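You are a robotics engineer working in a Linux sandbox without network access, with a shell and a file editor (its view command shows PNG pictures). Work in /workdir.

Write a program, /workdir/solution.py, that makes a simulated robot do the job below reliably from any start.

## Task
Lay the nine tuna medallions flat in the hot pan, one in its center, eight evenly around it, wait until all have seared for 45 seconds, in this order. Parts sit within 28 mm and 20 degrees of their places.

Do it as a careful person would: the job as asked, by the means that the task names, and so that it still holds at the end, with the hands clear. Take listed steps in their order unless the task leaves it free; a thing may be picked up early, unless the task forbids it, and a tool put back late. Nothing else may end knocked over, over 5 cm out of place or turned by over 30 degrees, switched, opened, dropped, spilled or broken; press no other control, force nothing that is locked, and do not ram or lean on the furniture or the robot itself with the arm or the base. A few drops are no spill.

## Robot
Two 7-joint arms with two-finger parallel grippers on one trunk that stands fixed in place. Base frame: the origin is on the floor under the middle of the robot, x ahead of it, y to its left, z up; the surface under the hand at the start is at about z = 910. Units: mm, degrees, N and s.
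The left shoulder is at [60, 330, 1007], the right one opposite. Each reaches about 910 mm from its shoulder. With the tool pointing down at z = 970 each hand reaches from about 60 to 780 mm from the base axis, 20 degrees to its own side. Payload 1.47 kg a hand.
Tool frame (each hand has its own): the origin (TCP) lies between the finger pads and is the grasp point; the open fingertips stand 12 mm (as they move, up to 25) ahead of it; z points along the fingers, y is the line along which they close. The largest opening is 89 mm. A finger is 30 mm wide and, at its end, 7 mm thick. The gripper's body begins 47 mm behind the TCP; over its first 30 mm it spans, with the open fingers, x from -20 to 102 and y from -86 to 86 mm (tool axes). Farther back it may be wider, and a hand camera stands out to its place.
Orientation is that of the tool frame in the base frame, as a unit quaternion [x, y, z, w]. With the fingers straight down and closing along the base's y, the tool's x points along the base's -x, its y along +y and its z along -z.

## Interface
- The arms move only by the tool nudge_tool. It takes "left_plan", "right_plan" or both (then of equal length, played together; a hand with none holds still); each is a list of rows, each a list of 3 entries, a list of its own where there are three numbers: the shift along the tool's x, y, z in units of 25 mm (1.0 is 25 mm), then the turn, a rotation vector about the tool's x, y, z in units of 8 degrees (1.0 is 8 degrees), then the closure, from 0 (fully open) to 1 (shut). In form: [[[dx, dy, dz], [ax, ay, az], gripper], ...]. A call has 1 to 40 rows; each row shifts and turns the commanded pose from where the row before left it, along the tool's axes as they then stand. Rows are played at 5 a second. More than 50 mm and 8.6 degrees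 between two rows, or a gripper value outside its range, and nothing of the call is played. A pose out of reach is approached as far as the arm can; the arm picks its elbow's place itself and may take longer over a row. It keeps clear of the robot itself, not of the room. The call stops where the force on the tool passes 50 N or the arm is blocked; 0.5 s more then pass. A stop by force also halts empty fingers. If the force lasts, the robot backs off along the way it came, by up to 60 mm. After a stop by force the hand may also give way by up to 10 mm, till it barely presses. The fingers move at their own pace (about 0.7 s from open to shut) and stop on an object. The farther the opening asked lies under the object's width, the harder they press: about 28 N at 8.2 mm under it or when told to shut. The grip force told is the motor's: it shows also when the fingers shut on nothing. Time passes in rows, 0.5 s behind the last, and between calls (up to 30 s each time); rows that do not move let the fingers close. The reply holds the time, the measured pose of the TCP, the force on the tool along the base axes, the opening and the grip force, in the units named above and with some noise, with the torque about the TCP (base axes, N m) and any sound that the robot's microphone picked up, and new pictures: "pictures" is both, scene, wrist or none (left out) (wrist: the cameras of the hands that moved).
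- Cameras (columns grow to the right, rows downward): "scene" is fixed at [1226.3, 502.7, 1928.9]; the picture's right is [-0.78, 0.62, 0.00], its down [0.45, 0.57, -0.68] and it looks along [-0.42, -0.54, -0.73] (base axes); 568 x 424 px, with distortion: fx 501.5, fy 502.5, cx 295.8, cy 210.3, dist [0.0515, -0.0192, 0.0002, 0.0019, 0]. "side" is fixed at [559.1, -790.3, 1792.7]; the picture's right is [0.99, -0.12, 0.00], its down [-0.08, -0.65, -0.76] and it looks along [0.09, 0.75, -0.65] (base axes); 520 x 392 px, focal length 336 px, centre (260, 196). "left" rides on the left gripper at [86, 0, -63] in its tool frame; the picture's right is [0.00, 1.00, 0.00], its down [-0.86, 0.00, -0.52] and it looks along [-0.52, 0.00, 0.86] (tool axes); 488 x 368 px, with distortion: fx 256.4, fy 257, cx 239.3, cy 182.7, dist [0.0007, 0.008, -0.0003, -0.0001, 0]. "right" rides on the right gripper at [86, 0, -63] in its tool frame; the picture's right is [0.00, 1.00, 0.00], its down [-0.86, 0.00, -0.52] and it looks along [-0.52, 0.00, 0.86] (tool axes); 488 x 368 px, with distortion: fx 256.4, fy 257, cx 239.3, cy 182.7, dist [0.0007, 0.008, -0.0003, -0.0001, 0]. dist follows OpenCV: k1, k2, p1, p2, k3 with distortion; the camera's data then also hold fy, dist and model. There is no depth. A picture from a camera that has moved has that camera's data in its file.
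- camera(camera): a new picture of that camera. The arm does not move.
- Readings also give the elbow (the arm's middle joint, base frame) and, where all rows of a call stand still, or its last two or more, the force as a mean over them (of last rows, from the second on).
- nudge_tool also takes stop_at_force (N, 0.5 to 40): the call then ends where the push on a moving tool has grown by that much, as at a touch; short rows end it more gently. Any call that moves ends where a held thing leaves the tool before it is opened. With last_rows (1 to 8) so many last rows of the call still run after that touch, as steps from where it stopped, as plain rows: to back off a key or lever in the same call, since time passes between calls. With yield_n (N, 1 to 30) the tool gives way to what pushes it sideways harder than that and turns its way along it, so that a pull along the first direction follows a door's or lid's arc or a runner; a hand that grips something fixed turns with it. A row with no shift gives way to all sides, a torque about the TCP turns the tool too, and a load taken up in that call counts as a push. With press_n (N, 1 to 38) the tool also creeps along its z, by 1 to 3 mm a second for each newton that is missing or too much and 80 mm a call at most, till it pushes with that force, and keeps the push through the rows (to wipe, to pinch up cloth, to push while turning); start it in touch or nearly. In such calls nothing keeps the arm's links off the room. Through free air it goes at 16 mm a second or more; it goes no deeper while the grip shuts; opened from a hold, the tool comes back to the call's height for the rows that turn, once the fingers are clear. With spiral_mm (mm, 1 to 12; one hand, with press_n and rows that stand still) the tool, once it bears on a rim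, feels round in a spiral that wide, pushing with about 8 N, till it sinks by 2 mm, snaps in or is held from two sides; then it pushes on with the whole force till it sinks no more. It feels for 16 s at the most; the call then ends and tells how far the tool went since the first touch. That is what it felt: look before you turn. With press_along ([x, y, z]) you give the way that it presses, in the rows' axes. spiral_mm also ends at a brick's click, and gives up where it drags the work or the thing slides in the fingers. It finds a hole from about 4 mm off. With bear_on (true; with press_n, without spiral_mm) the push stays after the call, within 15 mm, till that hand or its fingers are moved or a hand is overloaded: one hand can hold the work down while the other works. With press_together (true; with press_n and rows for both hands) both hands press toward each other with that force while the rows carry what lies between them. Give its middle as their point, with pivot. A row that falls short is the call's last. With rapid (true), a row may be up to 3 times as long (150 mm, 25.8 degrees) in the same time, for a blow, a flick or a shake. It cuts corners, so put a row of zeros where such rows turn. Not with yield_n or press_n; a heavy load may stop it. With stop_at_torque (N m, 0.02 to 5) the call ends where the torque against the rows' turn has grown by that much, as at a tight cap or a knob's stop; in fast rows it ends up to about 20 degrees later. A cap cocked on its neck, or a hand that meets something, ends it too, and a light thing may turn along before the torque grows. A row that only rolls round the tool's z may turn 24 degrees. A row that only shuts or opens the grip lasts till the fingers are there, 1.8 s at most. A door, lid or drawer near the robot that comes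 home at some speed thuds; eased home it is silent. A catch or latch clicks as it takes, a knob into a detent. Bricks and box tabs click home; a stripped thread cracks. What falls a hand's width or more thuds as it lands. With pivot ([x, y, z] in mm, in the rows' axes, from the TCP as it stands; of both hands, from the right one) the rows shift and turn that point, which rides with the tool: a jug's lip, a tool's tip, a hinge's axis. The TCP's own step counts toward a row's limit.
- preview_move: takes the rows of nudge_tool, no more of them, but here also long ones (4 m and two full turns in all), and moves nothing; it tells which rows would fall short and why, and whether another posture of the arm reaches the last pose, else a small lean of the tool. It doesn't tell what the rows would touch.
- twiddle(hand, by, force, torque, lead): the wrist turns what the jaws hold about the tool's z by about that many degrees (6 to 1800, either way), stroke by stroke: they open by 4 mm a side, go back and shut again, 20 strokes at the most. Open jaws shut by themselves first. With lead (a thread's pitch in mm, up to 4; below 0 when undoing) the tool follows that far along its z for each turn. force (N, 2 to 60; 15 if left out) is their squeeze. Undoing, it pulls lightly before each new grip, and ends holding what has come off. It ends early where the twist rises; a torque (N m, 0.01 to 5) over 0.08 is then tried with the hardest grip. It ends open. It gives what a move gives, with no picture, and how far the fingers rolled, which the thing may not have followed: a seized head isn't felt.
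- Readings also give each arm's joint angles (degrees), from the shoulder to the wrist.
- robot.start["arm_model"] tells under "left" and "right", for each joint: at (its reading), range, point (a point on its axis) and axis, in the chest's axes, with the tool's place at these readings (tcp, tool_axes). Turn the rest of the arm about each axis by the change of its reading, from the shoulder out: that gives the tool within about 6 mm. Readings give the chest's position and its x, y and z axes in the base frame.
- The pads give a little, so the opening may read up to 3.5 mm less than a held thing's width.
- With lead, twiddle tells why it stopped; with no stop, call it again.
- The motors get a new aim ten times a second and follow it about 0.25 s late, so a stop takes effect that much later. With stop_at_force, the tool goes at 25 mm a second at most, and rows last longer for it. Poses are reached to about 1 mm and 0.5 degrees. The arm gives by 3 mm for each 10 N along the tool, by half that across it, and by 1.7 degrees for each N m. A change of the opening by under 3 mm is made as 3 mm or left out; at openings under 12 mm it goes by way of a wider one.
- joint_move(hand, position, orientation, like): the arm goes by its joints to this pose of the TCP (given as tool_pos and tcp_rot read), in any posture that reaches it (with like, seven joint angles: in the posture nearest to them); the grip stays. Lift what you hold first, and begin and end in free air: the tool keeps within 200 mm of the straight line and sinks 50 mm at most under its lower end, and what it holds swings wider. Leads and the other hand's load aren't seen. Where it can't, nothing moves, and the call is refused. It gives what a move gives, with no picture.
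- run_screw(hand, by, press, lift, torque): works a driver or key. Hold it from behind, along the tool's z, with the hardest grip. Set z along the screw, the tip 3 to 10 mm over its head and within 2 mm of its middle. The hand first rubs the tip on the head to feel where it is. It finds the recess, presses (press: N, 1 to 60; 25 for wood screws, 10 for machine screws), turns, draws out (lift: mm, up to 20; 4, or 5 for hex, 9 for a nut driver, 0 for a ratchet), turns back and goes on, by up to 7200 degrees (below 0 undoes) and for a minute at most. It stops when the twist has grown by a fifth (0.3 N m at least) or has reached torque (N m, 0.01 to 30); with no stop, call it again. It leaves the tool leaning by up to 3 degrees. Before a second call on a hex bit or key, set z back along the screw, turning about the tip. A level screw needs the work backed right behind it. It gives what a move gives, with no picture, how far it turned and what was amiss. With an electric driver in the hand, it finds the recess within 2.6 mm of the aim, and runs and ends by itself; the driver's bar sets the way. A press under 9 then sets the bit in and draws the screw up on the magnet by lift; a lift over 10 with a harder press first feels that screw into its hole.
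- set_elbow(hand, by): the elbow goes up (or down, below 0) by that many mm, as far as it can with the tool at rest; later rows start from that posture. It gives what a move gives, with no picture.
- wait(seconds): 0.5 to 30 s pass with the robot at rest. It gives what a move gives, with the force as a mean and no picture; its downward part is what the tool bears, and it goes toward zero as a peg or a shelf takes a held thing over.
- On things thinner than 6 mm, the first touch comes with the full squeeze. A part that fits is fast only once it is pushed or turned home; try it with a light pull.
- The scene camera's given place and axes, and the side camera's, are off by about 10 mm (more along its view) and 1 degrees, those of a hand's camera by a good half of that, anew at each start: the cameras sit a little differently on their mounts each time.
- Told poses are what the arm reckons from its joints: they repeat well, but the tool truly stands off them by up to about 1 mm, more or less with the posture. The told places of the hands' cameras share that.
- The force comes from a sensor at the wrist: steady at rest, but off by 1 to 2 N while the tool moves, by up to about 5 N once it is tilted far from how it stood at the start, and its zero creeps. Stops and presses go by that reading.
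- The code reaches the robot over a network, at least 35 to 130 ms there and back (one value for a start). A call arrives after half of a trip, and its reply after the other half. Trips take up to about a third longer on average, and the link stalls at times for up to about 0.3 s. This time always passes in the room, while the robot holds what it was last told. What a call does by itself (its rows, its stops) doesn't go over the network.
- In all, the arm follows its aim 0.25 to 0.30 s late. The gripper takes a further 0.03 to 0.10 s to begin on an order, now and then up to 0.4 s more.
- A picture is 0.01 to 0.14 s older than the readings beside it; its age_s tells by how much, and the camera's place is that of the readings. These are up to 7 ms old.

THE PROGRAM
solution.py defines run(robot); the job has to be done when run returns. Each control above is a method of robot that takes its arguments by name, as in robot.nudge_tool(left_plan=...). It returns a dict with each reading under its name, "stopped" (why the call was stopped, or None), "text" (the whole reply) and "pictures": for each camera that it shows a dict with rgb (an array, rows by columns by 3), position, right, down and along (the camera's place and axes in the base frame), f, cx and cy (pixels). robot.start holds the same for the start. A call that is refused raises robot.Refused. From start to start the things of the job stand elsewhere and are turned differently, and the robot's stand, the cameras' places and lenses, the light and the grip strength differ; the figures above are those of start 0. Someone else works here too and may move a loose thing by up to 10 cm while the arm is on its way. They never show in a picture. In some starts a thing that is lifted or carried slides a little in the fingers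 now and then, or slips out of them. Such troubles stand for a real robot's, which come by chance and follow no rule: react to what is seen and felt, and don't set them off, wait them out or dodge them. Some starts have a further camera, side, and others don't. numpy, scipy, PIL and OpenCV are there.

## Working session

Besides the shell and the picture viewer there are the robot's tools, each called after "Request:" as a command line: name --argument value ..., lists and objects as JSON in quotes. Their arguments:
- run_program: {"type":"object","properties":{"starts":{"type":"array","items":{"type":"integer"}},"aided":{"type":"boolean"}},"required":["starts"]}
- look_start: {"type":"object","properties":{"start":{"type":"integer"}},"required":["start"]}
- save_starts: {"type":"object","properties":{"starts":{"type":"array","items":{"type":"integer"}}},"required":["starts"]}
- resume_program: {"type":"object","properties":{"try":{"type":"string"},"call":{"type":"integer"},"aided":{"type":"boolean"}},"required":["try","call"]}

Start 0 reads:
t: 0.0
left_tool_pos: [355.5, 163.4, 1260.2]
left_tcp_rot: [0.001, 1.0, -0.001, 0.002]
left_force: [0.0, 0.0, 0.0]
left_torque: [0.0, 0.0, 0.0]
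left_gripper_width: 88.7
left_gripper_force: 0.1
left_joint angles: [46.5, -15.4, -12.3, 82.3, -3.6, 112.4, -146.9]
left_elbow: [49.1, 358.0, 1302.9]
right_tool_pos: [365.8, -139.5, 1233.0]
right_tcp_rot: [0.0, 1.0, 0.0, 0.0]
right_force: [0.0, 0.0, 0.0]
right_torque: [0.0, 0.0, 0.0]
right_gripper_width: 88.7
right_gripper_force: 0.1
right_joint angles: [59.4, -15.2, -20.7, 86.6, -5.6, 107.6, -142.4]
right_elbow: [61.1, -364.9, 1303.1]
chest position: [-0.0, -0.0, 1007.0]
chest axes: [[1.0, 0.0, 0.0], [0.0, 1.0, 0.0], [0.0, 0.0, 1.0]]
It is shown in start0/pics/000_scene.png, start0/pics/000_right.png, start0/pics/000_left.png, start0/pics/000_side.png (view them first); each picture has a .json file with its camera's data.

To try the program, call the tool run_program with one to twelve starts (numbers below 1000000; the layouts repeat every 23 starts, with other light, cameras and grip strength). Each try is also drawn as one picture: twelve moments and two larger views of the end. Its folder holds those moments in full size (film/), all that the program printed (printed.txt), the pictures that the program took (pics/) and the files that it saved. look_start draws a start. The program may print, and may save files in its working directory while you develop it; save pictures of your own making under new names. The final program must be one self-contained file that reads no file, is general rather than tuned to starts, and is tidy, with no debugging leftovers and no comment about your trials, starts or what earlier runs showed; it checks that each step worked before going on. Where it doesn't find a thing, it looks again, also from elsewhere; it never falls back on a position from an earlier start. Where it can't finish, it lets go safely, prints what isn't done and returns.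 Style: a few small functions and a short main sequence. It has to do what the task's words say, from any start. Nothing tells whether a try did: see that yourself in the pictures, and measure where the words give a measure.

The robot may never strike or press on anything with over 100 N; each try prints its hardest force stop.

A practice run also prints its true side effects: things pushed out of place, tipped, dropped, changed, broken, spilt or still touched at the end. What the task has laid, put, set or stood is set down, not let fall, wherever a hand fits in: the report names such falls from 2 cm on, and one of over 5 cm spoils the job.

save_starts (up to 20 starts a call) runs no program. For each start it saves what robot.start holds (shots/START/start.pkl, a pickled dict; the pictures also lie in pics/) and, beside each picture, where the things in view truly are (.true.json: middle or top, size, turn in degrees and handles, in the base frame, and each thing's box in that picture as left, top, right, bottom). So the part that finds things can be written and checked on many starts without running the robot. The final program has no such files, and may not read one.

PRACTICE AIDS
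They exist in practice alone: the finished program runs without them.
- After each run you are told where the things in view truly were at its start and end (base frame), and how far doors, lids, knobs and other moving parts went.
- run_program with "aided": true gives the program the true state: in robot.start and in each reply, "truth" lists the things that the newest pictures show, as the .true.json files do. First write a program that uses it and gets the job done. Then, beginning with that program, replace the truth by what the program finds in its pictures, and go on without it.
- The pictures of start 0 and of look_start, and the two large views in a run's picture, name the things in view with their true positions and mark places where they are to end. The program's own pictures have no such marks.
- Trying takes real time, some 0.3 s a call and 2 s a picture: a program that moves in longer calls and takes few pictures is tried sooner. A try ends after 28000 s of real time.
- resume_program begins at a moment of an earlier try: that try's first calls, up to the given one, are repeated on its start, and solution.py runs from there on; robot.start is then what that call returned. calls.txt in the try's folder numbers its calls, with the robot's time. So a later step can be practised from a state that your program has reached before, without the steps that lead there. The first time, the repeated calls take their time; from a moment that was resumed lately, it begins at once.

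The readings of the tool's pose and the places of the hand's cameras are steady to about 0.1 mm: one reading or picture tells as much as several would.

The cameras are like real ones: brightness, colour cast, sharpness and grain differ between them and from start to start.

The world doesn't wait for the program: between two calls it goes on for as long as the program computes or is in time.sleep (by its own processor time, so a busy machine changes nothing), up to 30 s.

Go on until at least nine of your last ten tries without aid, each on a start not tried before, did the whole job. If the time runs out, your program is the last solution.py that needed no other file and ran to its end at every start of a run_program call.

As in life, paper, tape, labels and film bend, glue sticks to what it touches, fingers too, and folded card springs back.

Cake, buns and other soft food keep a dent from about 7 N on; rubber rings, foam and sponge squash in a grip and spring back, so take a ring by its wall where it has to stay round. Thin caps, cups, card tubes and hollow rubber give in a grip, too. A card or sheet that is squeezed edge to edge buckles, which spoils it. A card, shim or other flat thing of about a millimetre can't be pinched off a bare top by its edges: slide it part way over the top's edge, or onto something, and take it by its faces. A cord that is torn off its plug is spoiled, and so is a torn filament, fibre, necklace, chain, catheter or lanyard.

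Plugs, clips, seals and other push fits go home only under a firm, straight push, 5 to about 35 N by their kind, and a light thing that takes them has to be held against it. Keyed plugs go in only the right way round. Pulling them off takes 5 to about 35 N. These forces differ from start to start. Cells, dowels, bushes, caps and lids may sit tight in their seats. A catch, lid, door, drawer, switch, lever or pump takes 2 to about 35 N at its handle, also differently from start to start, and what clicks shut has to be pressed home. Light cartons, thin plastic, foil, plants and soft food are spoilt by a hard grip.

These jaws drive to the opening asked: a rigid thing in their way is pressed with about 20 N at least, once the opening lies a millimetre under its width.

```bash
cd /workdir; ls -laR . | head -50; cat start0/pics/*.json
```

```text
.:
total 16
drwxr-xr-x  4 agent agent 4096 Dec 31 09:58 .
drwxr-xr-x 22 root  root  4096 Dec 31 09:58 ..
drwxr-xr-x  2 agent agent 4096 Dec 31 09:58 pics
drwxr-xr-x  3 agent agent 4096 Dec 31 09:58 start0

./pics:
total 8
drwxr-xr-x 2 agent agent 4096 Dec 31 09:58 .
drwxr-xr-x 4 agent agent 4096 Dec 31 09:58 ..

./start0:
total 12
drwxr-xr-x 3 agent agent 4096 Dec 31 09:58 .
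drwxr-xr-x 4 agent agent 4096 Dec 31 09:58 ..
drwxr-xr-x 2 agent agent 4096 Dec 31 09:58 pics

./start0/pics:
total 1208
drwxr-xr-x 2 agent agent   4096 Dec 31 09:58 .
drwxr-xr-x 3 agent agent   4096 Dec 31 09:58 ..
-rw-r--r-- 1 agent agent    270 Jan  1  1970 000_left.json
-rw-r--r-- 1 agent agent 283623 Jan  1  1970 000_left.png
-rw-r--r-- 1 agent agent    269 Jan  1  1970 000_right.json
-rw-r--r-- 1 agent agent 232056 Jan  1  1970 000_right.png
-rw-r--r-- 1 agent agent    274 Jan  1  1970 000_scene.json
-rw-r--r-- 1 agent agent 369822 Jan  1  1970 000_scene.png
-rw-r--r-- 1 agent agent    197 Jan  1  1970 000_side.json
-rw-r--r-- 1 agent agent 316238 Jan  1  1970 000_side.png
{"position": [269.9, 163.7, 1322.6], "right": [0.0019, 1.0, -0.0011], "down": [0.8547, -0.001, 0.5192], "along": [0.5192, -0.002, -0.8547], "f": 256.4, "cx": 239.3, "cy": 182.7, "fy": 257.0, "dist": [0.0007, 0.008, -0.0003, -0.0001, 0], "model": "radial", "age_s": 0.08}{"position": [279.8, -140.8, 1295.5], "right": [-0.0004, 1.0, 0.0], "down": [0.8567, 0.0003, 0.5157], "along": [0.5157, 0.0002, -0.8567], "f": 256.4, "cx": 239.3, "cy": 182.7, "fy": 257.0, "dist": [0.0007, 0.008, -0.0003, -0.0001, 0], "model": "radial", "age_s": 0.093}{"position": [1226.3, 502.7, 1928.9], "right": [-0.7848, 0.6198, 0.0], "down": [0.4527, 0.5733, -0.6829], "along": [-0.4233, -0.536, -0.7305], "f": 501.5, "cx": 295.8, "cy": 210.3, "fy": 502.5, "dist": [0.0515, -0.0192, 0.0002, 0.0019, 0], "model": "radial", "age_s": 0.094}{"position": [559.1, -790.3, 1792.7], "right": [0.9922, -0.1249, 0.0], "down": [-0.0814, -0.6468, -0.7583], "along": [0.0947, 0.7523, -0.6519], "f": 336.2, "cx": 260.0, "cy": 196.0, "age_s": 0.082}
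```

View /workdir/start0/pics/000_scene.png

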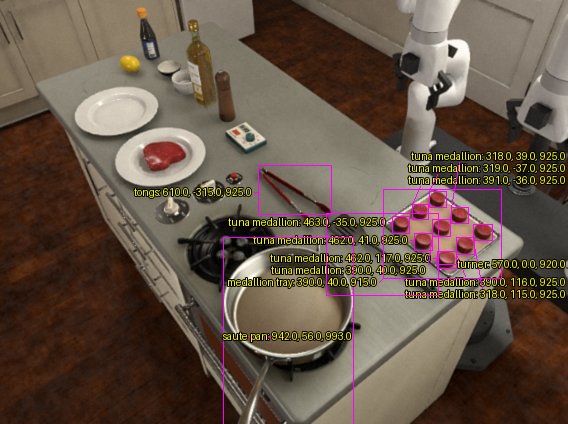

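View /workdir/start0/pics/000_right.png

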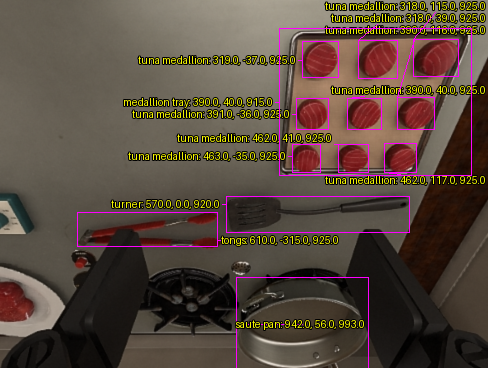

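View /workdir/start0/pics/000_left.png

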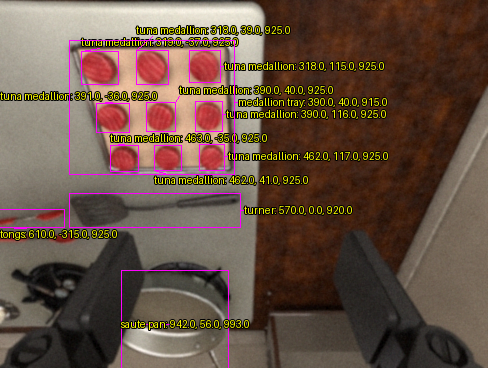

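View /workdir/start0/pics/000_side.png

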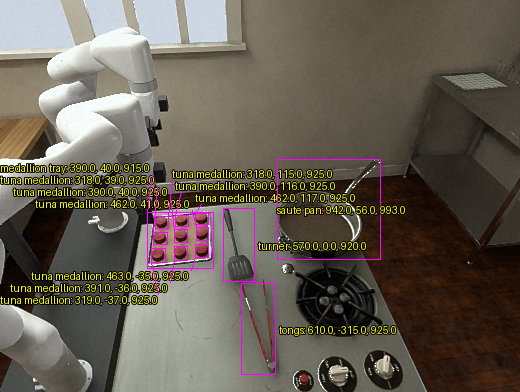

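Request:
save_starts --starts '[0,1,2,3,4,5,6,7,8,9,10,11,12,13,14,15,16,17,18,19]'

```text
shots/0: start.pkl, pics/000_scene.true.json, pics/000_right.true.json, pics/000_left.true.json, pics/000_side.true.json
shots/1: start.pkl, pics/000_scene.true.json, pics/000_right.true.json, pics/000_left.true.json, pics/000_side.true.json
shots/2: start.pkl, pics/000_scene.true.json, pics/000_right.true.json, pics/000_left.true.json, pics/000_side.true.json
shots/3: start.pkl, pics/000_scene.true.json, pics/000_right.true.json, pics/000_left.true.json, pics/000_side.true.json
shots/4: start.pkl, pics/000_scene.true.json, pics/000_right.true.json, pics/000_left.true.json, pics/000_side.true.json
shots/5: start.pkl, pics/000_scene.true.json, pics/000_right.true.json, pics/000_left.true.json, pics/000_side.true.json
shots/6: start.pkl, pics/000_scene.true.json, pics/000_right.true.json, pics/000_left.true.json, pics/000_side.true.json
shots/7: start.pkl, pics/000_scene.true.json, pics/000_right.true.json, pics/000_left.true.json, pics/000_side.true.json
shots/8: start.pkl, pics/000_scene.true.json, pics/000_right.true.json, pics/000_left.true.json, pics/000_side.true.json
shots/9: start.pkl, pics/000_scene.true.json, pics/000_right.true.json, pics/000_left.true.json, pics/000_side.true.json
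shots/10: start.pkl, pics/000_scene.true.json, pics/000_right.true.json, pics/000_left.true.json, pics/000_side.true.json
shots/11: start.pkl, pics/000_scene.true.json, pics/000_right.true.json, pics/000_left.true.json, pics/000_side.true.json
shots/12: start.pkl, pics/000_scene.true.json, pics/000_right.true.json, pics/000_left.true.json, pics/000_side.true.json
shots/13: start.pkl, pics/000_scene.true.json, pics/000_right.true.json, pics/000_left.true.json, pics/000_side.true.json
shots/14: start.pkl, pics/000_scene.true.json, pics/000_right.true.json, pics/000_left.true.json, pics/000_side.true.json
shots/15: start.pkl, pics/000_scene.true.json, pics/000_right.true.json, pics/000_left.true.json, pics/000_side.true.json
shots/16: start.pkl, pics/000_scene.true.json, pics/000_right.true.json, pics/000_left.true.json, pics/000_side.true.json
shots/17: start.pkl, pics/000_scene.true.json, pics/000_right.true.json, pics/000_left.true.json, pics/000_side.true.json
shots/18: start.pkl, pics/000_scene.true.json, pics/000_right.true.json, pics/000_left.true.json, pics/000_side.true.json
shots/19: start.pkl, pics/000_scene.true.json, pics/000_right.true.json, pics/000_left.true.json, pics/000_side.true.json
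```

```bash
cd /workdir; ls -R shots | head -40; cat shots/0/pics/*scene*.true.json; nproc; free -g; python -c "import cv2, scipy, numpy; print(cv2.__version__, scipy.__version__, numpy.__version__)"
```

```text
shots:
0
1
10
11
12
13
14
15
16
17
18
19
2
3
4
5
6
7
8
9

shots/0:
pics
start.pkl

shots/0/pics:
000_left.json
000_left.png
000_left.true.json
000_right.json
000_right.png
000_right.true.json
000_scene.json
000_scene.png
000_scene.true.json
000_side.json
000_side.png
000_side.true.json

{"time_s": 0.0, "things": [{"name": "tuna medallion", "centre": [463.0, -35.0, 925.0], "size": [42.0, 41.0, 22.0], "yaw": 91.0, "tilt": 0, "foot_top_z": [914.0, 936.0], "box": [392, 216, 409, 233]}, {"name": "tuna medallion", "centre": [462.0, 41.0, 925.0], "size": [42.0, 41.0, 22.0], "yaw": 131.0, "tilt": 0, "foot_top_z": [914.0, 936.0], "box": [414, 233, 432, 250]}, {"name": "tuna medallion", "centre": [462.0, 117.0, 925.0], "size": [42.0, 41.0, 22.0], "yaw": 171.0, "tilt": 0, "foot_top_z": [914.0, 936.0], "box": [437, 251, 456, 268]}, {"name": "tuna medallion", "centre": [391.0, -36.0, 925.0], "size": [42.0, 41.0, 22.0], "yaw": -149.0, "tilt": 0, "foot_top_z": [914.0, 936.0], "box": [412, 204, 428, 219]}, {"name": "tuna medallion", "centre": [390.0, 40.0, 925.0], "size": [42.0, 41.0, 22.0], "yaw": -109.0, "tilt": 0, "foot_top_z": [914.0, 936.0], "box": [432, 219, 450, 236]}, {"name": "tuna medallion", "centre": [390.0, 116.0, 925.0], "size": [42.0, 41.0, 22.0], "yaw": -69.0, "tilt": 0, "foot_top_z": [914.0, 936.0], "box": [456, 237, 474, 254]}, {"name": "tuna medallion", "centre": [319.0, -37.0, 925.0], "size": [42.0, 41.0, 22.0], "yaw": -29.0, "tilt": 0, "foot_top_z": [914.0, 936.0], "box": [429, 191, 446, 207]}, {"name": "tuna medallion", "centre": [318.0, 39.0, 925.0], "size":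 [42.0, 41.0, 22.0], "yaw": 11.0, "tilt": 0, "foot_top_z": [914.0, 936.0], "box": [451, 207, 468, 223]}, {"name": "tuna medallion", "centre": [318.0, 115.0, 925.0], "size": [42.0, 41.0, 22.0], "yaw": 51.0, "tilt": 0, "foot_top_z": [914.0, 936.0], "box": [473, 224, 492, 240]}, {"name": "saute pan", "centre": [942.0, 56.0, 993.0], "size": [550.0, 280.0, 123.0], "yaw": 38.0, "tilt": 0, "foot_top_z": [932.0, 1055.0], "handles": [[1078.0, 161.0, 1038.0]], "box": [223, 237, 353, 430]}, {"name": "medallion tray", "centre": [390.0, 40.0, 915.0], "size": [230.0, 210.0, 11.0], "yaw": 91.0, "tilt": 0, "foot_top_z": [910.0, 921.0], "box": [383, 189, 501, 278]}, {"name": "turner", "centre": [570.0, 0.0, 920.0], "size": [327.0, 77.0, 19.0], "yaw": -84.0, "tilt": 0, "foot_top_z": [910.0, 929.0], "handles": [[559.0, 105.0, 919.0]], "box": [326, 213, 438, 295]}, {"name": "tongs", "centre": [610.0, -315.0, 925.0], "size": [269.0, 45.0, 30.0], "yaw": 94.0, "tilt": 0, "foot_top_z": [910.0, 940.0], "handles": [[627.0, -346.0, 925.0]], "box": [258, 165, 331, 214]}]}2
               total        used        free      shared  buff/cache   available
Mem:               3           0           3           0           0           3
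Swap:              0           0           0
4.12.0 1.16.1 2.3.5
```

Request:
save_starts --starts '[20,21,22,23,24,25,26,27,28,29,30,31,32,33,34,35,36,37,38,39]'

```text
shots/20: start.pkl, pics/000_scene.true.json, pics/000_right.true.json, pics/000_left.true.json, pics/000_side.true.json
shots/21: start.pkl, pics/000_scene.true.json, pics/000_right.true.json, pics/000_left.true.json, pics/000_side.true.json
shots/22: start.pkl, pics/000_scene.true.json, pics/000_right.true.json, pics/000_left.true.json, pics/000_side.true.json
shots/23: start.pkl, pics/000_scene.true.json, pics/000_right.true.json, pics/000_left.true.json, pics/000_side.true.json
shots/24: start.pkl, pics/000_scene.true.json, pics/000_right.true.json, pics/000_left.true.json, pics/000_side.true.json
shots/25: start.pkl, pics/000_scene.true.json, pics/000_right.true.json, pics/000_left.true.json, pics/000_side.true.json
shots/26: start.pkl, pics/000_scene.true.json, pics/000_right.true.json, pics/000_left.true.json, pics/000_side.true.json
shots/27: start.pkl, pics/000_scene.true.json, pics/000_right.true.json, pics/000_left.true.json, pics/000_side.true.json
shots/28: start.pkl, pics/000_scene.true.json, pics/000_right.true.json, pics/000_left.true.json, pics/000_side.true.json
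shots/29: start.pkl, pics/000_scene.true.json, pics/000_right.true.json, pics/000_left.true.json, pics/000_side.true.json
shots/30: start.pkl, pics/000_scene.true.json, pics/000_right.true.json, pics/000_left.true.json, pics/000_side.true.json
shots/31: start.pkl, pics/000_scene.true.json, pics/000_right.true.json, pics/000_left.true.json, pics/000_side.true.json
shots/32: start.pkl, pics/000_scene.true.json, pics/000_right.true.json, pics/000_left.true.json, pics/000_side.true.json
shots/33: start.pkl, pics/000_scene.true.json, pics/000_right.true.json, pics/000_left.true.json, pics/000_side.true.json
shots/34: start.pkl, pics/000_scene.true.json, pics/000_right.true.json, pics/000_left.true.json, pics/000_side.true.json
shots/35: start.pkl, pics/000_scene.true.json, pics/000_right.true.json, pics/000_left.true.json, pics/000_side.true.json
shots/36: start.pkl, pics/000_scene.true.json, pics/000_right.true.json, pics/000_left.true.json, pics/000_side.true.json
shots/37: start.pkl, pics/000_scene.true.json, pics/000_right.true.json, pics/000_left.true.json, pics/000_side.true.json
shots/38: start.pkl, pics/000_scene.true.json, pics/000_right.true.json, pics/000_left.true.json, pics/000_side.true.json
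shots/39: start.pkl, pics/000_scene.true.json, pics/000_right.true.json, pics/000_left.true.json, pics/000_side.true.json
```

```bash
cd /workdir; cat > summ.py <<'E'
import json,glob,pickle,numpy as np,os
for s in range(40):
    d=pickle.load(open(f'shots/{s}/start.pkl','rb'))
    th={}
    for f in glob.glob(f'shots/{s}/pics/*.true.json'):
        for t in json.load(open(f))['things']:
            th[(t['name'],tuple(t['centre']))]=t
    print('==',s,list(d['pictures']),d['left_tool_pos'],d['right_tool_pos'],d['chest position'])
    m=[t for t in th.values() if t['name']=='tuna medallion']
    print('  med',len(m),m[0]['size'],m[0]['foot_top_z'])
    for t in th.values():
        if t['name']!='tuna medallion': print('  ',t['name'],t['centre'],t['size'],t['yaw'],t['foot_top_z'],t.get('handles'))
E
python summ.py; python -c "
import pickle
d=pickle.load(open('shots/0/start.pkl','rb'))
for k,v in d.items():
    if k=='pictures':
        for c,p in v.items(): print(c,{a:(b if a!='rgb' else b.shape) for a,b in p.items()})
    else: print(k,v)
"
```

```text
== 0 ['scene', 'right', 'left', 'side'] [355.5, 163.4, 1260.2] [365.8, -139.5, 1233.0] [-0.0, -0.0, 1007.0]
  med 9 [42.0, 41.0, 22.0] [914.0, 936.0]
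   saute pan [942.0, 56.0, 993.0] [550.0, 280.0, 123.0] 38.0 [932.0, 1055.0] [[1078.0, 161.0, 1038.0]]
   medallion tray [390.0, 40.0, 915.0] [230.0, 210.0, 11.0] 91.0 [910.0, 921.0] None
   turner [570.0, 0.0, 920.0] [327.0, 77.0, 19.0] -84.0 [910.0, 929.0] [[559.0, 105.0, 919.0]]
   tongs [610.0, -315.0, 925.0] [269.0, 45.0, 30.0] 94.0 [910.0, 940.0] [[627.0, -346.0, 925.0]]
== 1 ['scene', 'right', 'left', 'side'] [314.3, 233.9, 1240.2] [319.0, -32.1, 1232.0] [-0.0, 0.1, 1007.0]
  med 9 [42.0, 41.0, 22.0] [914.0, 936.0]
   saute pan [942.0, 156.0, 993.0] [550.0, 280.0, 123.0] 38.0 [932.0, 1055.0] [[1078.0, 261.0, 1038.0]]
   medallion tray [379.0, 94.0, 915.0] [230.0, 210.0, 11.0] 84.0 [910.0, 921.0] None
   turner [570.0, 100.0, 920.0] [327.0, 77.0, 19.0] -84.0 [910.0, 929.0] [[559.0, 205.0, 919.0]]
== 2 ['scene', 'right', 'left', 'side'] [358.0, 157.4, 1200.9] [346.5, -182.0, 1251.7] [-0.1, 0.1, 1006.9]
  med 9 [42.0, 41.0, 22.0] [914.0, 936.0]
   saute pan [942.0, 56.0, 993.0] [550.0, 280.0, 123.0] 38.0 [932.0, 1055.0] [[1078.0, 161.0, 1038.0]]
   medallion tray [380.0, -24.0, 915.0] [230.0, 210.0, 11.0] 83.0 [910.0, 921.0] None
   turner [570.0, 0.0, 920.0] [327.0, 77.0, 19.0] -84.0 [910.0, 929.0] [[559.0, 105.0, 919.0]]
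   tongs [610.0, -315.0, 925.0] [269.0, 45.0, 30.0] 94.0 [910.0, 940.0] [[627.0, -346.0, 925.0]]
== 3 ['scene', 'right', 'left', 'side'] [283.6, 270.1, 1295.1] [314.9, -57.6, 1256.3] [0.1, 0.0, 1007.1]
  med 9 [42.0, 41.0, 22.0] [914.0, 936.0]
   saute pan [942.0, 156.0, 993.0] [550.0, 280.0, 123.0] 38.0 [932.0, 1055.0] [[1078.0, 261.0, 1038.0]]
   medallion tray [368.0, 132.0, 915.0] [230.0, 210.0, 11.0] 90.0 [910.0, 921.0] None
== 4 ['scene', 'right', 'left', 'side'] [290.0, 137.0, 1290.0] [306.7, -92.0, 1276.5] [0.2, -0.0, 1007.0]
  med 9 [42.0, 41.0, 22.0] [914.0, 936.0]
   saute pan [942.0, 56.0, 993.0] [550.0, 280.0, 123.0] 38.0 [932.0, 1055.0] [[1078.0, 161.0, 1038.0]]
   medallion tray [384.0, 50.0, 915.0] [230.0, 210.0, 11.0] 89.0 [910.0, 921.0] None
== 5 ['scene', 'right', 'left', 'side'] [348.6, 178.3, 1272.0] [363.4, -145.5, 1214.1] [0.0, -0.0, 1007.2]
  med 9 [42.0, 41.0, 22.0] [914.0, 936.0]
   saute pan [942.0, 56.0, 993.0] [550.0, 280.0, 123.0] 38.0 [932.0, 1055.0] [[1078.0, 161.0, 1038.0]]
   medallion tray [379.0, -7.0, 915.0] [230.0, 210.0, 11.0] 96.0 [910.0, 921.0] None
   turner [570.0, 0.0, 920.0] [327.0, 77.0, 19.0] -84.0 [910.0, 929.0] [[559.0, 105.0, 919.0]]
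   tongs [610.0, -315.0, 925.0] [269.0, 45.0, 30.0] 94.0 [910.0, 940.0] [[627.0, -346.0, 925.0]]
== 6 ['scene', 'right', 'left', 'side'] [333.7, 205.1, 1236.5] [316.6, -49.2, 1272.8] [-0.2, 0.0, 1007.0]
  med 9 [42.0, 41.0, 22.0] [914.0, 936.0]
   saute pan [942.0, 156.0, 993.0] [550.0, 280.0, 123.0] 38.0 [932.0, 1055.0] [[1077.0, 262.0, 1038.0]]
   medallion tray [384.0, 80.0, 915.0] [230.0, 210.0, 11.0] 89.0 [910.0, 921.0] None
   turner [570.0, 100.0, 920.0] [327.0, 77.0, 19.0] -84.0 [910.0, 929.0] [[559.0, 205.0, 919.0]]
== 7 ['scene', 'right', 'left', 'side'] [344.2, 185.5, 1199.7] [366.2, -138.2, 1223.5] [-0.0, -0.0, 1006.9]
  med 9 [42.0, 41.0, 22.0] [914.0, 936.0]
   saute pan [942.0, 56.0, 993.0] [550.0, 280.0, 123.0] 38.0 [932.0, 1055.0] [[1078.0, 161.0, 1038.0]]
   medallion tray [374.0, 58.0, 915.0] [230.0, 210.0, 11.0] 87.0 [910.0, 921.0] None
   turner [570.0, 0.0, 920.0] [327.0, 77.0, 19.0] -84.0 [910.0, 929.0] [[559.0, 105.0, 919.0]]
   tongs [610.0, -315.0, 925.0] [269.0, 45.0, 30.0] 94.0 [910.0, 940.0] [[627.0, -346.0, 925.0]]
== 8 ['scene', 'right', 'left', 'side'] [381.6, 88.6, 1232.0] [267.1, -178.0, 1293.8] [0.1, 0.0, 1006.9]
  med 9 [42.0, 41.0, 22.0] [914.0, 936.0]
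   saute pan [644.0, 342.0, 993.0] [550.0, 280.0, 123.0] 128.0 [932.0, 1055.0] [[539.0, 477.0, 1038.0]]
== 9 ['scene', 'right', 'left', 'side'] [271.4, 170.3, 1288.3] [372.8, -122.2, 1230.0] [-0.1, -0.1, 1007.0]
  med 9 [42.0, 41.0, 22.0] [914.0, 936.0]
   saute pan [942.0, 56.0, 993.0] [550.0, 280.0, 123.0] 38.0 [932.0, 1055.0] [[1078.0, 161.0, 1038.0]]
   medallion tray [369.0, 50.0, 915.0] [230.0, 210.0, 11.0] 89.0 [910.0, 921.0] None
   turner [570.0, 0.0, 920.0] [327.0, 77.0, 19.0] -84.0 [910.0, 929.0] [[559.0, 105.0, 919.0]]
   tongs [610.0, -315.0, 925.0] [269.0, 45.0, 30.0] 94.0 [910.0, 940.0] [[627.0, -346.0, 925.0]]
== 10 ['scene', 'right', 'left', 'side'] [362.2, 148.5, 1210.9] [307.1, -91.3, 1253.3] [-0.0, 0.0, 1007.0]
  med 9 [42.0, 41.0, 22.0] [914.0, 936.0]
   saute pan [942.0, 56.0, 993.0] [550.0, 280.0, 123.0] 38.0 [932.0, 1055.0] [[1078.0, 161.0, 1038.0]]
   medallion tray [374.0, 9.0, 915.0] [230.0, 210.0, 11.0] 90.0 [910.0, 921.0] None
   turner [570.0, 0.0, 920.0] [327.0, 77.0, 19.0] -84.0 [910.0, 929.0] [[559.0, 105.0, 919.0]]
== 11 ['scene', 'right', 'left', 'side'] [315.1, 61.1, 1253.7] [339.7, -194.9, 1251.6] [0.0, 0.1, 1006.9]
  med 9 [42.0, 41.0, 22.0] [914.0, 936.0]
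   saute pan [644.0, 342.0, 993.0] [550.0, 280.0, 123.0] 128.0 [932.0, 1055.0] [[539.0, 477.0, 1038.0]]
== 12 ['scene', 'right', 'left', 'side'] [346.9, 180.9, 1245.9] [366.8, -137.4, 1226.8] [-0.0, -0.1, 1007.0]
  med 9 [42.0, 41.0, 22.0] [914.0, 936.0]
   saute pan [942.0, 56.0, 993.0] [550.0, 280.0, 123.0] 38.0 [932.0, 1055.0] [[1078.0, 161.0, 1038.0]]
   medallion tray [380.0, 19.0, 915.0] [230.0, 210.0, 11.0] 93.0 [910.0, 921.0] None
   turner [570.0, 0.0, 920.0] [327.0, 77.0, 19.0] -84.0 [910.0, 929.0] [[559.0, 105.0, 919.0]]
   tongs [610.0, -315.0, 925.0] [269.0, 45.0, 30.0] 94.0 [910.0, 940.0] [[627.0, -346.0, 925.0]]
== 13 ['scene', 'right', 'left', 'side'] [302.9, 104.5, 1274.9] [343.7, -187.3, 1271.9] [-0.2, -0.1, 1007.1]
  med 9 [42.0, 41.0, 22.0] [914.0, 936.0]
   saute pan [942.0, 6.0, 993.0] [550.0, 280.0, 123.0] 38.0 [932.0, 1055.0] [[1078.0, 112.0, 1038.0]]
   medallion tray [372.0, -58.0, 915.0] [230.0, 210.0, 11.0] 95.0 [910.0, 921.0] None
   turner [570.0, -50.0, 920.0] [327.0, 77.0, 19.0] -84.0 [910.0, 929.0] [[559.0, 55.0, 919.0]]
== 14 ['scene', 'right', 'left', 'side'] [305.2, 98.7, 1292.7] [363.3, -146.8, 1221.2] [0.1, -0.1, 1006.9]
  med 9 [42.0, 41.0, 22.0] [914.0, 936.0]
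   saute pan [942.0, 6.0, 993.0] [550.0, 280.0, 123.0] 38.0 [932.0, 1055.0] [[1078.0, 112.0, 1038.0]]
   medallion tray [363.0, -6.0, 915.0] [230.0, 210.0, 11.0] 90.0 [910.0, 921.0] None
   turner [570.0, -50.0, 920.0] [327.0, 77.0, 19.0] -84.0 [910.0, 929.0] [[559.0, 55.0, 919.0]]
   tongs [610.0, -365.0, 925.0] [269.0, 45.0, 30.0] 94.0 [910.0, 940.0] [[627.0, -396.0, 925.0]]
== 15 ['scene', 'right', 'left', 'side'] [373.9, 116.5, 1214.2] [346.0, -184.2, 1259.5] [0.2, 0.1, 1007.1]
  med 9 [42.0, 41.0, 22.0] [914.0, 936.0]
   saute pan [942.0, 56.0, 993.0] [550.0, 280.0, 123.0] 38.0 [932.0, 1055.0] [[1078.0, 162.0, 1038.0]]
   medallion tray [385.0, -56.0, 915.0] [230.0, 210.0, 11.0] 88.0 [910.0, 921.0] None
   turner [570.0, 0.0, 920.0] [327.0, 77.0, 19.0] -84.0 [910.0, 929.0] [[559.0, 105.0, 919.0]]
   tongs [610.0, -315.0, 925.0] [269.0, 45.0, 30.0] 94.0 [910.0, 940.0] [[627.0, -346.0, 925.0]]
== 16 ['scene', 'right', 'left', 'side'] [381.7, 84.9, 1191.8] [350.8, -174.0, 1186.6] [0.0, 0.1, 1006.9]
  med 9 [42.0, 41.0, 22.0] [914.0, 936.0]
   saute pan [942.0, -44.0, 993.0] [550.0, 280.0, 123.0] 38.0 [932.0, 1055.0] [[1078.0, 62.0, 1038.0]]
   medallion tray [391.0, -54.0, 915.0] [230.0, 210.0, 11.0] 91.0 [910.0, 921.0] None
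   turner [570.0, -100.0, 920.0] [327.0, 77.0, 19.0] -84.0 [910.0, 929.0] [[559.0, 5.0, 919.0]]
   tongs [610.0, -415.0, 925.0] [269.0, 45.0, 30.0] 94.0 [910.0, 940.0] [[627.0, -446.0, 925.0]]
== 17 ['scene', 'right', 'left', 'side'] [370.9, 126.3, 1249.5] [322.6, -221.8, 1192.7] [0.0, -0.0, 1007.1]
  med 9 [42.0, 41.0, 22.0] [914.0, 936.0]
   saute pan [942.0, -44.0, 993.0] [550.0, 280.0, 123.0] 38.0 [932.0, 1055.0] [[1078.0, 62.0, 1038.0]]
   medallion tray [379.0, -67.0, 915.0] [230.0, 210.0, 11.0] 95.0 [910.0, 921.0] None
   turner [570.0, -100.0, 920.0] [327.0, 77.0, 19.0] -84.0 [910.0, 929.0] [[559.0, 5.0, 919.0]]
   tongs [610.0, -415.0, 925.0] [269.0, 45.0, 30.0] 94.0 [910.0, 940.0] [[627.0, -446.0, 925.0]]
== 18 ['scene', 'right', 'left', 'side'] [331.9, 208.0, 1259.9] [311.3, -75.7, 1236.7] [0.0, 0.0, 1007.1]
  med 9 [42.0, 41.0, 22.0] [914.0, 936.0]
   saute pan [942.0, 156.0, 993.0] [550.0, 280.0, 123.0] 38.0 [932.0, 1055.0] [[1077.0, 262.0, 1038.0]]
   medallion tray [384.0, 27.0, 915.0] [230.0, 210.0, 11.0] 94.0 [910.0, 921.0] None
   turner [570.0, 100.0, 920.0] [327.0, 77.0, 19.0] -84.0 [910.0, 929.0] [[559.0, 205.0, 919.0]]
== 19 ['scene', 'right', 'left', 'side'] [319.0, 30.3, 1165.2] [325.8, -217.5, 1232.7] [-0.1, -0.2, 1007.0]
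  med 9 [42.0, 41.0, 22.0] [914.0, 936.0]
   saute pan [644.0, 342.0, 993.0] [550.0, 280.0, 123.0] 128.0 [932.0, 1055.0] [[539.0, 477.0, 1038.0]]
   medallion tray [637.0, -219.0, 915.0] [230.0, 210.0, 11.0] -178.0 [910.0, 921.0] None
   turner [700.0, -30.0, 920.0] [327.0, 77.0, 19.0] 6.0 [910.0, 929.0] [[595.0, -41.0, 919.0]]
== 20 ['scene', 'right', 'left', 'side'] [298.8, 117.7, 1260.2] [361.3, -148.8, 1217.4] [-0.0, -0.2, 1006.9]
  med 9 [42.0, 41.0, 22.0] [914.0, 936.0]
   saute pan [942.0, 6.0, 993.0] [550.0, 280.0, 123.0] 38.0 [932.0, 1055.0] [[1078.0, 111.0, 1038.0]]
   medallion tray [362.0, 8.0, 915.0] [230.0, 210.0, 11.0] 90.0 [910.0, 921.0] None
   turner [570.0, -50.0, 920.0] [327.0, 77.0, 19.0] -84.0 [910.0, 929.0] [[559.0, 55.0, 919.0]]
   tongs [610.0, -365.0, 925.0] [269.0, 45.0, 30.0] 94.0 [910.0, 940.0] [[627.0, -396.0, 925.0]]
== 21 ['scene', 'right', 'left', 'side'] [365.9, 138.5, 1186.0] [367.7, -135.9, 1218.9] [-0.0, -0.1, 1006.9]
  med 9 [42.0, 41.0, 22.0] [914.0, 936.0]
   saute pan [942.0, 56.0, 993.0] [550.0, 280.0, 123.0] 38.0 [932.0, 1055.0] [[1078.0, 161.0, 1038.0]]
   medallion tray [364.0, -1.0, 915.0] [230.0, 210.0, 11.0] 89.0 [910.0, 921.0] None
   turner [570.0, 0.0, 920.0] [327.0, 77.0, 19.0] -84.0 [910.0, 929.0] [[559.0, 105.0, 919.0]]
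   tongs [610.0, -315.0, 925.0] [269.0, 45.0, 30.0] 94.0 [910.0, 940.0] [[627.0, -346.0, 925.0]]
== 22 ['scene', 'right', 'left', 'side'] [375.0, 112.6, 1213.8] [303.2, -247.9, 1247.6] [-0.1, -0.0, 1006.9]
  med 9 [42.0, 41.0, 22.0] [914.0, 936.0]
   saute pan [942.0, -44.0, 993.0] [550.0, 280.0, 123.0] 38.0 [932.0, 1055.0] [[1078.0, 62.0, 1038.0]]
   medallion tray [378.0, -88.0, 915.0] [230.0, 210.0, 11.0] 91.0 [910.0, 921.0] None
   turner [570.0, -100.0, 920.0] [327.0, 77.0, 19.0] -84.0 [910.0, 929.0] [[559.0, 5.0, 919.0]]
== 23 ['scene', 'right', 'left', 'side'] [350.2, 173.9, 1205.4] [309.0, -83.8, 1280.8] [-0.1, 0.0, 1007.0]
  med 9 [42.0, 41.0, 22.0] [914.0, 936.0]
   saute pan [942.0, 56.0, 993.0] [550.0, 280.0, 123.0] 38.0 [932.0, 1055.0] [[1078.0, 162.0, 1038.0]]
   medallion tray [390.0, 40.0, 915.0] [230.0, 210.0, 11.0] 91.0 [910.0, 921.0] None
   turner [570.0, 0.0, 920.0] [327.0, 77.0, 19.0] -84.0 [910.0, 929.0] [[559.0, 105.0, 919.0]]
== 24 ['scene', 'right', 'left', 'side'] [258.4, 189.4, 1229.7] [381.8, -86.3, 1219.2] [-0.1, -0.0, 1007.0]
  med 9 [42.0, 41.0, 22.0] [914.0, 936.0]
   saute pan [942.0, 156.0, 993.0] [550.0, 280.0, 123.0] 38.0 [932.0, 1055.0] [[1077.0, 262.0, 1038.0]]
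   medallion tray [379.0, 94.0, 915.0] [230.0, 210.0, 11.0] 84.0 [910.0, 921.0] None
   tongs [610.0, -215.0, 925.0] [269.0, 45.0, 30.0] 94.0 [910.0, 940.0] [[627.0, -246.0, 925.0]]
   turner [570.0, 100.0, 920.0] [327.0, 77.0, 19.0] -84.0 [910.0, 929.0] [[559.0, 205.0, 919.0]]
== 25 ['scene', 'right', 'left', 'side'] [305.6, 96.3, 1277.3] [343.8, -186.5, 1265.4] [-0.1, 0.0, 1007.0]
  med 9 [42.0, 41.0, 22.0] [914.0, 936.0]
   saute pan [942.0, 56.0, 993.0] [550.0, 280.0, 123.0] 38.0 [932.0, 1055.0] [[1078.0, 161.0, 1038.0]]
   medallion tray [380.0, -24.0, 915.0] [230.0, 210.0, 11.0] 83.0 [910.0, 921.0] None
== 26 ['scene', 'right', 'left', 'side'] [298.4, 253.3, 1201.3] [390.9, -26.5, 1192.1] [-0.1, 0.0, 1007.0]
  med 9 [42.0, 41.0, 22.0] [914.0, 936.0]
   saute pan [942.0, 156.0, 993.0] [550.0, 280.0, 123.0] 38.0 [932.0, 1055.0] [[1078.0, 261.0, 1038.0]]
   medallion tray [368.0, 132.0, 915.0] [230.0, 210.0, 11.0] 90.0 [910.0, 921.0] None
   turner [570.0, 100.0, 920.0] [327.0, 77.0, 19.0] -84.0 [910.0, 929.0] [[559.0, 205.0, 919.0]]
   tongs [610.0, -215.0, 925.0] [269.0, 45.0, 30.0] 94.0 [910.0, 940.0] [[627.0, -246.0, 925.0]]
== 27 ['scene', 'right', 'left', 'side'] [355.3, 164.4, 1206.3] [308.7, -84.6, 1270.2] [-0.0, -0.1, 1007.0]
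  med 9 [42.0, 41.0, 22.0] [914.0, 936.0]
   saute pan [942.0, 56.0, 993.0] [550.0, 280.0, 123.0] 38.0 [932.0, 1055.0] [[1078.0, 161.0, 1038.0]]
   medallion tray [384.0, 50.0, 915.0] [230.0, 210.0, 11.0] 89.0 [910.0, 921.0] None
   turner [570.0, 0.0, 920.0] [327.0, 77.0, 19.0] -84.0 [910.0, 929.0] [[559.0, 105.0, 919.0]]
== 28 ['scene', 'right', 'left', 'side'] [360.2, 153.7, 1202.8] [346.4, -182.8, 1222.4] [-0.0, 0.1, 1006.8]
  med 9 [42.0, 41.0, 22.0] [914.0, 936.0]
   saute pan [942.0, 56.0, 993.0] [550.0, 280.0, 123.0] 38.0 [932.0, 1055.0] [[1078.0, 161.0, 1038.0]]
   medallion tray [379.0, -7.0, 915.0] [230.0, 210.0, 11.0] 96.0 [910.0, 921.0] None
   turner [570.0, 0.0, 920.0] [327.0, 77.0, 19.0] -84.0 [910.0, 929.0] [[559.0, 105.0, 919.0]]
   tongs [610.0, -315.0, 925.0] [269.0, 45.0, 30.0] 94.0 [910.0, 940.0] [[627.0, -346.0, 925.0]]
== 29 ['scene', 'right', 'left', 'side'] [329.7, 211.2, 1188.3] [317.4, -44.0, 1165.8] [-0.0, -0.1, 1007.2]
  med 9 [42.0, 41.0, 22.0] [914.0, 936.0]
   saute pan [942.0, 156.0, 993.0] [550.0, 280.0, 123.0] 38.0 [932.0, 1055.0] [[1078.0, 261.0, 1038.0]]
   medallion tray [384.0, 80.0, 915.0] [230.0, 210.0, 11.0] 89.0 [910.0, 921.0] None
   turner [570.0, 100.0, 920.0] [327.0, 77.0, 19.0] -84.0 [910.0, 929.0] [[559.0, 205.0, 919.0]]
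   tongs [610.0, -215.0, 925.0] [269.0, 45.0, 30.0] 94.0 [910.0, 940.0] [[627.0, -246.0, 925.0]]
== 30 ['scene', 'right', 'left', 'side'] [330.4, 210.8, 1262.9] [379.6, -96.1, 1230.7] [-0.0, -0.1, 1006.9]
  med 9 [42.0, 41.0, 22.0] [914.0, 936.0]
   saute pan [942.0, 56.0, 993.0] [550.0, 280.0, 123.0] 38.0 [932.0, 1055.0] [[1078.0, 162.0, 1038.0]]
   medallion tray [373.0, 59.0, 915.0] [230.0, 210.0, 11.0] 87.0 [910.0, 921.0] None
   turner [570.0, 0.0, 920.0] [327.0, 77.0, 19.0] -84.0 [910.0, 929.0] [[559.0, 105.0, 919.0]]
   tongs [610.0, -315.0, 925.0] [269.0, 45.0, 30.0] 94.0 [910.0, 940.0] [[627.0, -346.0, 925.0]]
== 31 ['scene', 'right', 'left', 'side'] [308.8, 83.7, 1288.6] [322.4, -221.8, 1242.5] [0.1, -0.0, 1007.0]
  med 9 [42.0, 41.0, 22.0] [914.0, 936.0]
   saute pan [644.0, 342.0, 993.0] [550.0, 280.0, 123.0] 128.0 [932.0, 1055.0] [[539.0, 477.0, 1038.0]]
== 32 ['scene', 'right', 'left', 'side'] [359.9, 154.6, 1225.1] [310.4, -80.3, 1279.8] [-0.0, -0.2, 1007.2]
  med 9 [42.0, 41.0, 22.0] [914.0, 936.0]
   saute pan [942.0, 56.0, 993.0] [550.0, 280.0, 123.0] 38.0 [932.0, 1055.0] [[1078.0, 162.0, 1038.0]]
   medallion tray [369.0, 50.0, 915.0] [230.0, 210.0, 11.0] 89.0 [910.0, 921.0] None
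   turner [570.0, 0.0, 920.0] [327.0, 77.0, 19.0] -84.0 [910.0, 929.0] [[559.0, 105.0, 919.0]]
== 33 ['scene', 'right', 'left', 'side'] [304.0, 101.2, 1264.6] [356.8, -160.8, 1226.2] [0.0, 0.0, 1007.2]
  med 9 [42.0, 41.0, 22.0] [914.0, 936.0]
   saute pan [942.0, 56.0, 993.0] [550.0, 280.0, 123.0] 38.0 [932.0, 1055.0] [[1078.0, 161.0, 1038.0]]
   medallion tray [374.0, 9.0, 915.0] [230.0, 210.0, 11.0] 90.0 [910.0, 921.0] None
   turner [570.0, 0.0, 920.0] [327.0, 77.0, 19.0] -84.0 [910.0, 929.0] [[559.0, 105.0, 919.0]]
   tongs [610.0, -315.0, 925.0] [269.0, 45.0, 30.0] 94.0 [910.0, 940.0] [[627.0, -346.0, 925.0]]
== 34 ['scene', 'right', 'left', 'side'] [384.0, 76.9, 1187.8] [292.5, -656.3, 1192.7] [-0.2, 0.0, 1007.0]
  med 9 [42.0, 41.0, 22.0] [914.0, 936.0]
   saute pan [644.0, 342.0, 993.0] [550.0, 280.0, 123.0] 128.0 [932.0, 1055.0] [[539.0, 477.0, 1038.0]]
   turner [700.0, -30.0, 920.0] [327.0, 77.0, 19.0] 6.0 [910.0, 929.0] [[595.0, -41.0, 919.0]]
   burner grate [679.0, 257.0, 920.0] [242.0, 242.0, 24.0] -180.0 [908.0, 932.0] None
== 35 ['scene', 'right', 'left', 'side'] [358.8, 157.7, 1224.6] [356.8, -161.1, 1235.3] [0.1, 0.2, 1007.1]
  med 9 [42.0, 41.0, 22.0] [914.0, 936.0]
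   saute pan [942.0, 56.0, 993.0] [550.0, 280.0, 123.0] 38.0 [932.0, 1055.0] [[1078.0, 162.0, 1038.0]]
   medallion tray [380.0, 19.0, 915.0] [230.0, 210.0, 11.0] 93.0 [910.0, 921.0] None
   turner [570.0, 0.0, 920.0] [327.0, 77.0, 19.0] -84.0 [910.0, 929.0] [[559.0, 105.0, 919.0]]
   tongs [610.0, -315.0, 925.0] [269.0, 45.0, 30.0] 94.0 [910.0, 940.0] [[627.0, -346.0, 925.0]]
== 36 ['scene', 'right', 'left', 'side'] [384.4, 75.9, 1165.1] [325.7, -218.4, 1256.8] [-0.0, -0.2, 1006.9]
  med 9 [42.0, 41.0, 22.0] [914.0, 936.0]
   saute pan [942.0, 6.0, 993.0] [550.0, 280.0, 123.0] 38.0 [932.0, 1055.0] [[1078.0, 112.0, 1038.0]]
   medallion tray [372.0, -58.0, 915.0] [230.0, 210.0, 11.0] 95.0 [910.0, 921.0] None
   turner [570.0, -50.0, 920.0] [327.0, 77.0, 19.0] -84.0 [910.0, 929.0] [[559.0, 55.0, 919.0]]
== 37 ['scene', 'right', 'left', 'side'] [377.3, 106.5, 1185.3] [349.5, -176.9, 1223.8] [-0.1, -0.1, 1006.9]
  med 9 [42.0, 41.0, 22.0] [914.0, 936.0]
   saute pan [942.0, 6.0, 993.0] [550.0, 280.0, 123.0] 38.0 [932.0, 1055.0] [[1078.0, 111.0, 1038.0]]
   medallion tray [363.0, -6.0, 915.0] [230.0, 210.0, 11.0] 90.0 [910.0, 921.0] None
   turner [570.0, -50.0, 920.0] [327.0, 77.0, 19.0] -84.0 [910.0, 929.0] [[559.0, 55.0, 919.0]]
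   tongs [610.0, -365.0, 925.0] [269.0, 45.0, 30.0] 94.0 [910.0, 940.0] [[627.0, -396.0, 925.0]]
== 38 ['scene', 'right', 'left', 'side'] [297.6, 119.1, 1294.0] [333.3, -206.2, 1278.2] [-0.1, 0.0, 1006.9]
  med 9 [42.0, 41.0, 22.0] [914.0, 936.0]
   saute pan [942.0, 56.0, 993.0] [550.0, 280.0, 123.0] 38.0 [932.0, 1055.0] [[1078.0, 162.0, 1038.0]]
   medallion tray [385.0, -56.0, 915.0] [230.0, 210.0, 11.0] 88.0 [910.0, 921.0] None
== 39 ['scene', 'right', 'left', 'side'] [382.7, 81.8, 1185.6] [320.9, -224.3, 1203.0] [-0.1, -0.0, 1007.1]
  med 9 [42.0, 41.0, 22.0] [914.0, 936.0]
   saute pan [942.0, -44.0, 993.0] [550.0, 280.0, 123.0] 38.0 [932.0, 1055.0] [[1078.0, 62.0, 1038.0]]
   medallion tray [391.0, -54.0, 915.0] [230.0, 210.0, 11.0] 91.0 [910.0, 921.0] None
   turner [570.0, -100.0, 920.0] [327.0, 77.0, 19.0] -84.0 [910.0, 929.0] [[559.0, 5.0, 919.0]]
   tongs [610.0, -415.0, 925.0] [269.0, 45.0, 30.0] 94.0 [910.0, 940.0] [[627.0, -446.0, 925.0]]
stopped None
text t: 0.0
left_tool_pos: [355.5, 163.4, 1260.2]
left_tcp_rot: [0.001, 1.0, -0.001, 0.002]
left_force: [0.0, 0.0, 0.0]
left_torque: [0.0, 0.0, 0.0]
left_gripper_width: 88.7
left_gripper_force: 0.1
left_joint angles: [46.5, -15.4, -12.3, 82.3, -3.6, 112.4, -146.9]
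left_elbow: [49.1, 358.0, 1302.9]
right_tool_pos: [365.8, -139.5, 1233.0]
right_tcp_rot: [0.0, 1.0, 0.0, 0.0]
right_force: [0.0, 0.0, 0.0]
right_torque: [0.0, 0.0, 0.0]
right_gripper_width: 88.7
right_gripper_force: 0.1
right_joint angles: [59.4, -15.2, -20.7, 86.6, -5.6, 107.6, -142.4]
right_elbow: [61.1, -364.9, 1303.1]
chest position: [-0.0, -0.0, 1007.0]
chest axes: [[1.0, 0.0, 0.0], [0.0, 1.0, 0.0], [0.0, 0.0, 1.0]]
t 0.0
left_tool_pos [355.5, 163.4, 1260.2]
left_tcp_rot [0.001, 1.0, -0.001, 0.002]
left_force [0.0, 0.0, 0.0]
left_torque [0.0, 0.0, 0.0]
left_gripper_width 88.7
left_gripper_force 0.1
left_joint angles [46.5, -15.4, -12.3, 82.3, -3.6, 112.4, -146.9]
left_elbow [49.1, 358.0, 1302.9]
right_tool_pos [365.8, -139.5, 1233.0]
right_tcp_rot [0.0, 1.0, 0.0, 0.0]
right_force [0.0, 0.0, 0.0]
right_torque [0.0, 0.0, 0.0]
right_gripper_width 88.7
right_gripper_force 0.1
right_joint angles [59.4, -15.2, -20.7, 86.6, -5.6, 107.6, -142.4]
right_elbow [61.1, -364.9, 1303.1]
chest position [-0.0, -0.0, 1007.0]
chest axes [[1.0, 0.0, 0.0], [0.0, 1.0, 0.0], [0.0, 0.0, 1.0]]
scene {'position': array([1226.3,  502.7, 1928.9]), 'right': array([-0.7848,  0.6198,  0.    ]), 'down': array([ 0.4527,  0.5733, -0.6829]), 'along': array([-0.4233, -0.536 , -0.7305]), 'f': 501.5, 'cx': 295.8, 'cy': 210.3, 'fy': 502.5, 'dist': array([ 0.0515, -0.0192,  0.0002,  0.0019,  0.    ]), 'model': 'radial', 'age_s': 0.094, 'rgb': (424, 568, 3)}
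right {'position': array([ 279.8, -140.8, 1295.5]), 'right': array([-4.e-04,  1.e+00,  0.e+00]), 'down': array([8.567e-01, 3.000e-04, 5.157e-01]), 'along': array([ 5.157e-01,  2.000e-04, -8.567e-01]), 'f': 256.4, 'cx': 239.3, 'cy': 182.7, 'fy': 257.0, 'dist': array([ 0.0007,  0.008 , -0.0003, -0.0001,  0.    ]), 'model': 'radial', 'age_s': 0.093, 'rgb': (368, 488, 3)}
left {'position': array([ 269.9,  163.7, 1322.6]), 'right': array([ 0.0019,  1.    , -0.0011]), 'down': array([ 0.8547, -0.001 ,  0.5192]), 'along': array([ 0.5192, -0.002 , -0.8547]), 'f': 256.4, 'cx': 239.3, 'cy': 182.7, 'fy': 257.0, 'dist': array([ 0.0007,  0.008 , -0.0003, -0.0001,  0.    ]), 'model': 'radial', 'age_s': 0.08, 'rgb': (368, 488, 3)}
side {'position': array([ 559.1, -790.3, 1792.7]), 'right': array([ 0.9922, -0.1249,  0.    ]), 'down': array([-0.0814, -0.6468, -0.7583]), 'along': array([ 0.0947,  0.7523, -0.6519]), 'f': 336.2, 'cx': 260.0, 'cy': 196.0, 'age_s': 0.082, 'rgb': (392, 520, 3)}
arm_model {'left': {'at': [46.47, -15.37, -12.33, 82.32, -3.6, 112.43, -146.91], 'range': [[-175.0, 175.0], [-116.0, 118.0], [-175.0, 175.0], [-3.0, 181.0], [-175.0, 175.0], [-95.0, 178.0], [-175.0, 175.0]], 'point': [[60.0, 330.0, 0.0], [60.0, 330.0, 0.0], [6.5, 386.3, 282.5], [48.7, 358.2, 296.1], [290.7, 205.4, 499.5], [290.7, 205.4, 499.5], [354.7, 163.6, 402.9]], 'axis': [[0.0, 0.0, -1.0], [0.7251, 0.6887, 0.0], [0.1826, -0.1922, -0.9642], [0.5666, 0.822, -0.0566], [-0.7719, 0.5055, -0.3855], [0.5474, 0.8369, 0.0014], [-0.0043, 0.0012, 1.0]], 'slides': [False, False, False, False, False, False, False], 'tcp': [355.4, 163.5, 253.1], 'tool_axes': [[-1.0, 0.0017, -0.0043], [0.0017, 1.0, -0.0012], [0.0043, -0.0012, -1.0]]}, 'right': {'at': [59.4, -15.23, -20.75, 86.58, -5.6, 107.6, -142.42], 'range': [[-175.0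, 175.0], [-116.0, 118.0], [-175.0, 175.0], [-3.0, 181.0], [-175.0, 175.0], [-95.0, 178.0], [-175.0, 175.0]], 'point': [[60.0, -330.0, 0.0], [60.0, -330.0, 0.0], [20.8, -396.2, 282.7], [60.9, -364.9, 295.6], [305.6, -185.9, 472.8], [305.6, -185.9, 472.8], [365.9, -139.5, 375.9]], 'axis': [[0.0, 0.0, 1.0], [-0.8607, 0.5091, 0.0], [-0.1337, -0.2261, 0.9649], [-0.6309, 0.7703, 0.0931], [0.7549, 0.5817, 0.3028], [-0.6104, 0.7921, 0.0], [0.0004, 0.0003, -1.0]], 'slides': [False, False, False, False, False, False, False], 'tcp': [365.9, -139.5, 226.1], 'tool_axes': [[-1.0, -0.0006, -0.0004], [-0.0006, 1.0, 0.0003], [0.0004, 0.0003, -1.0]]}}
```

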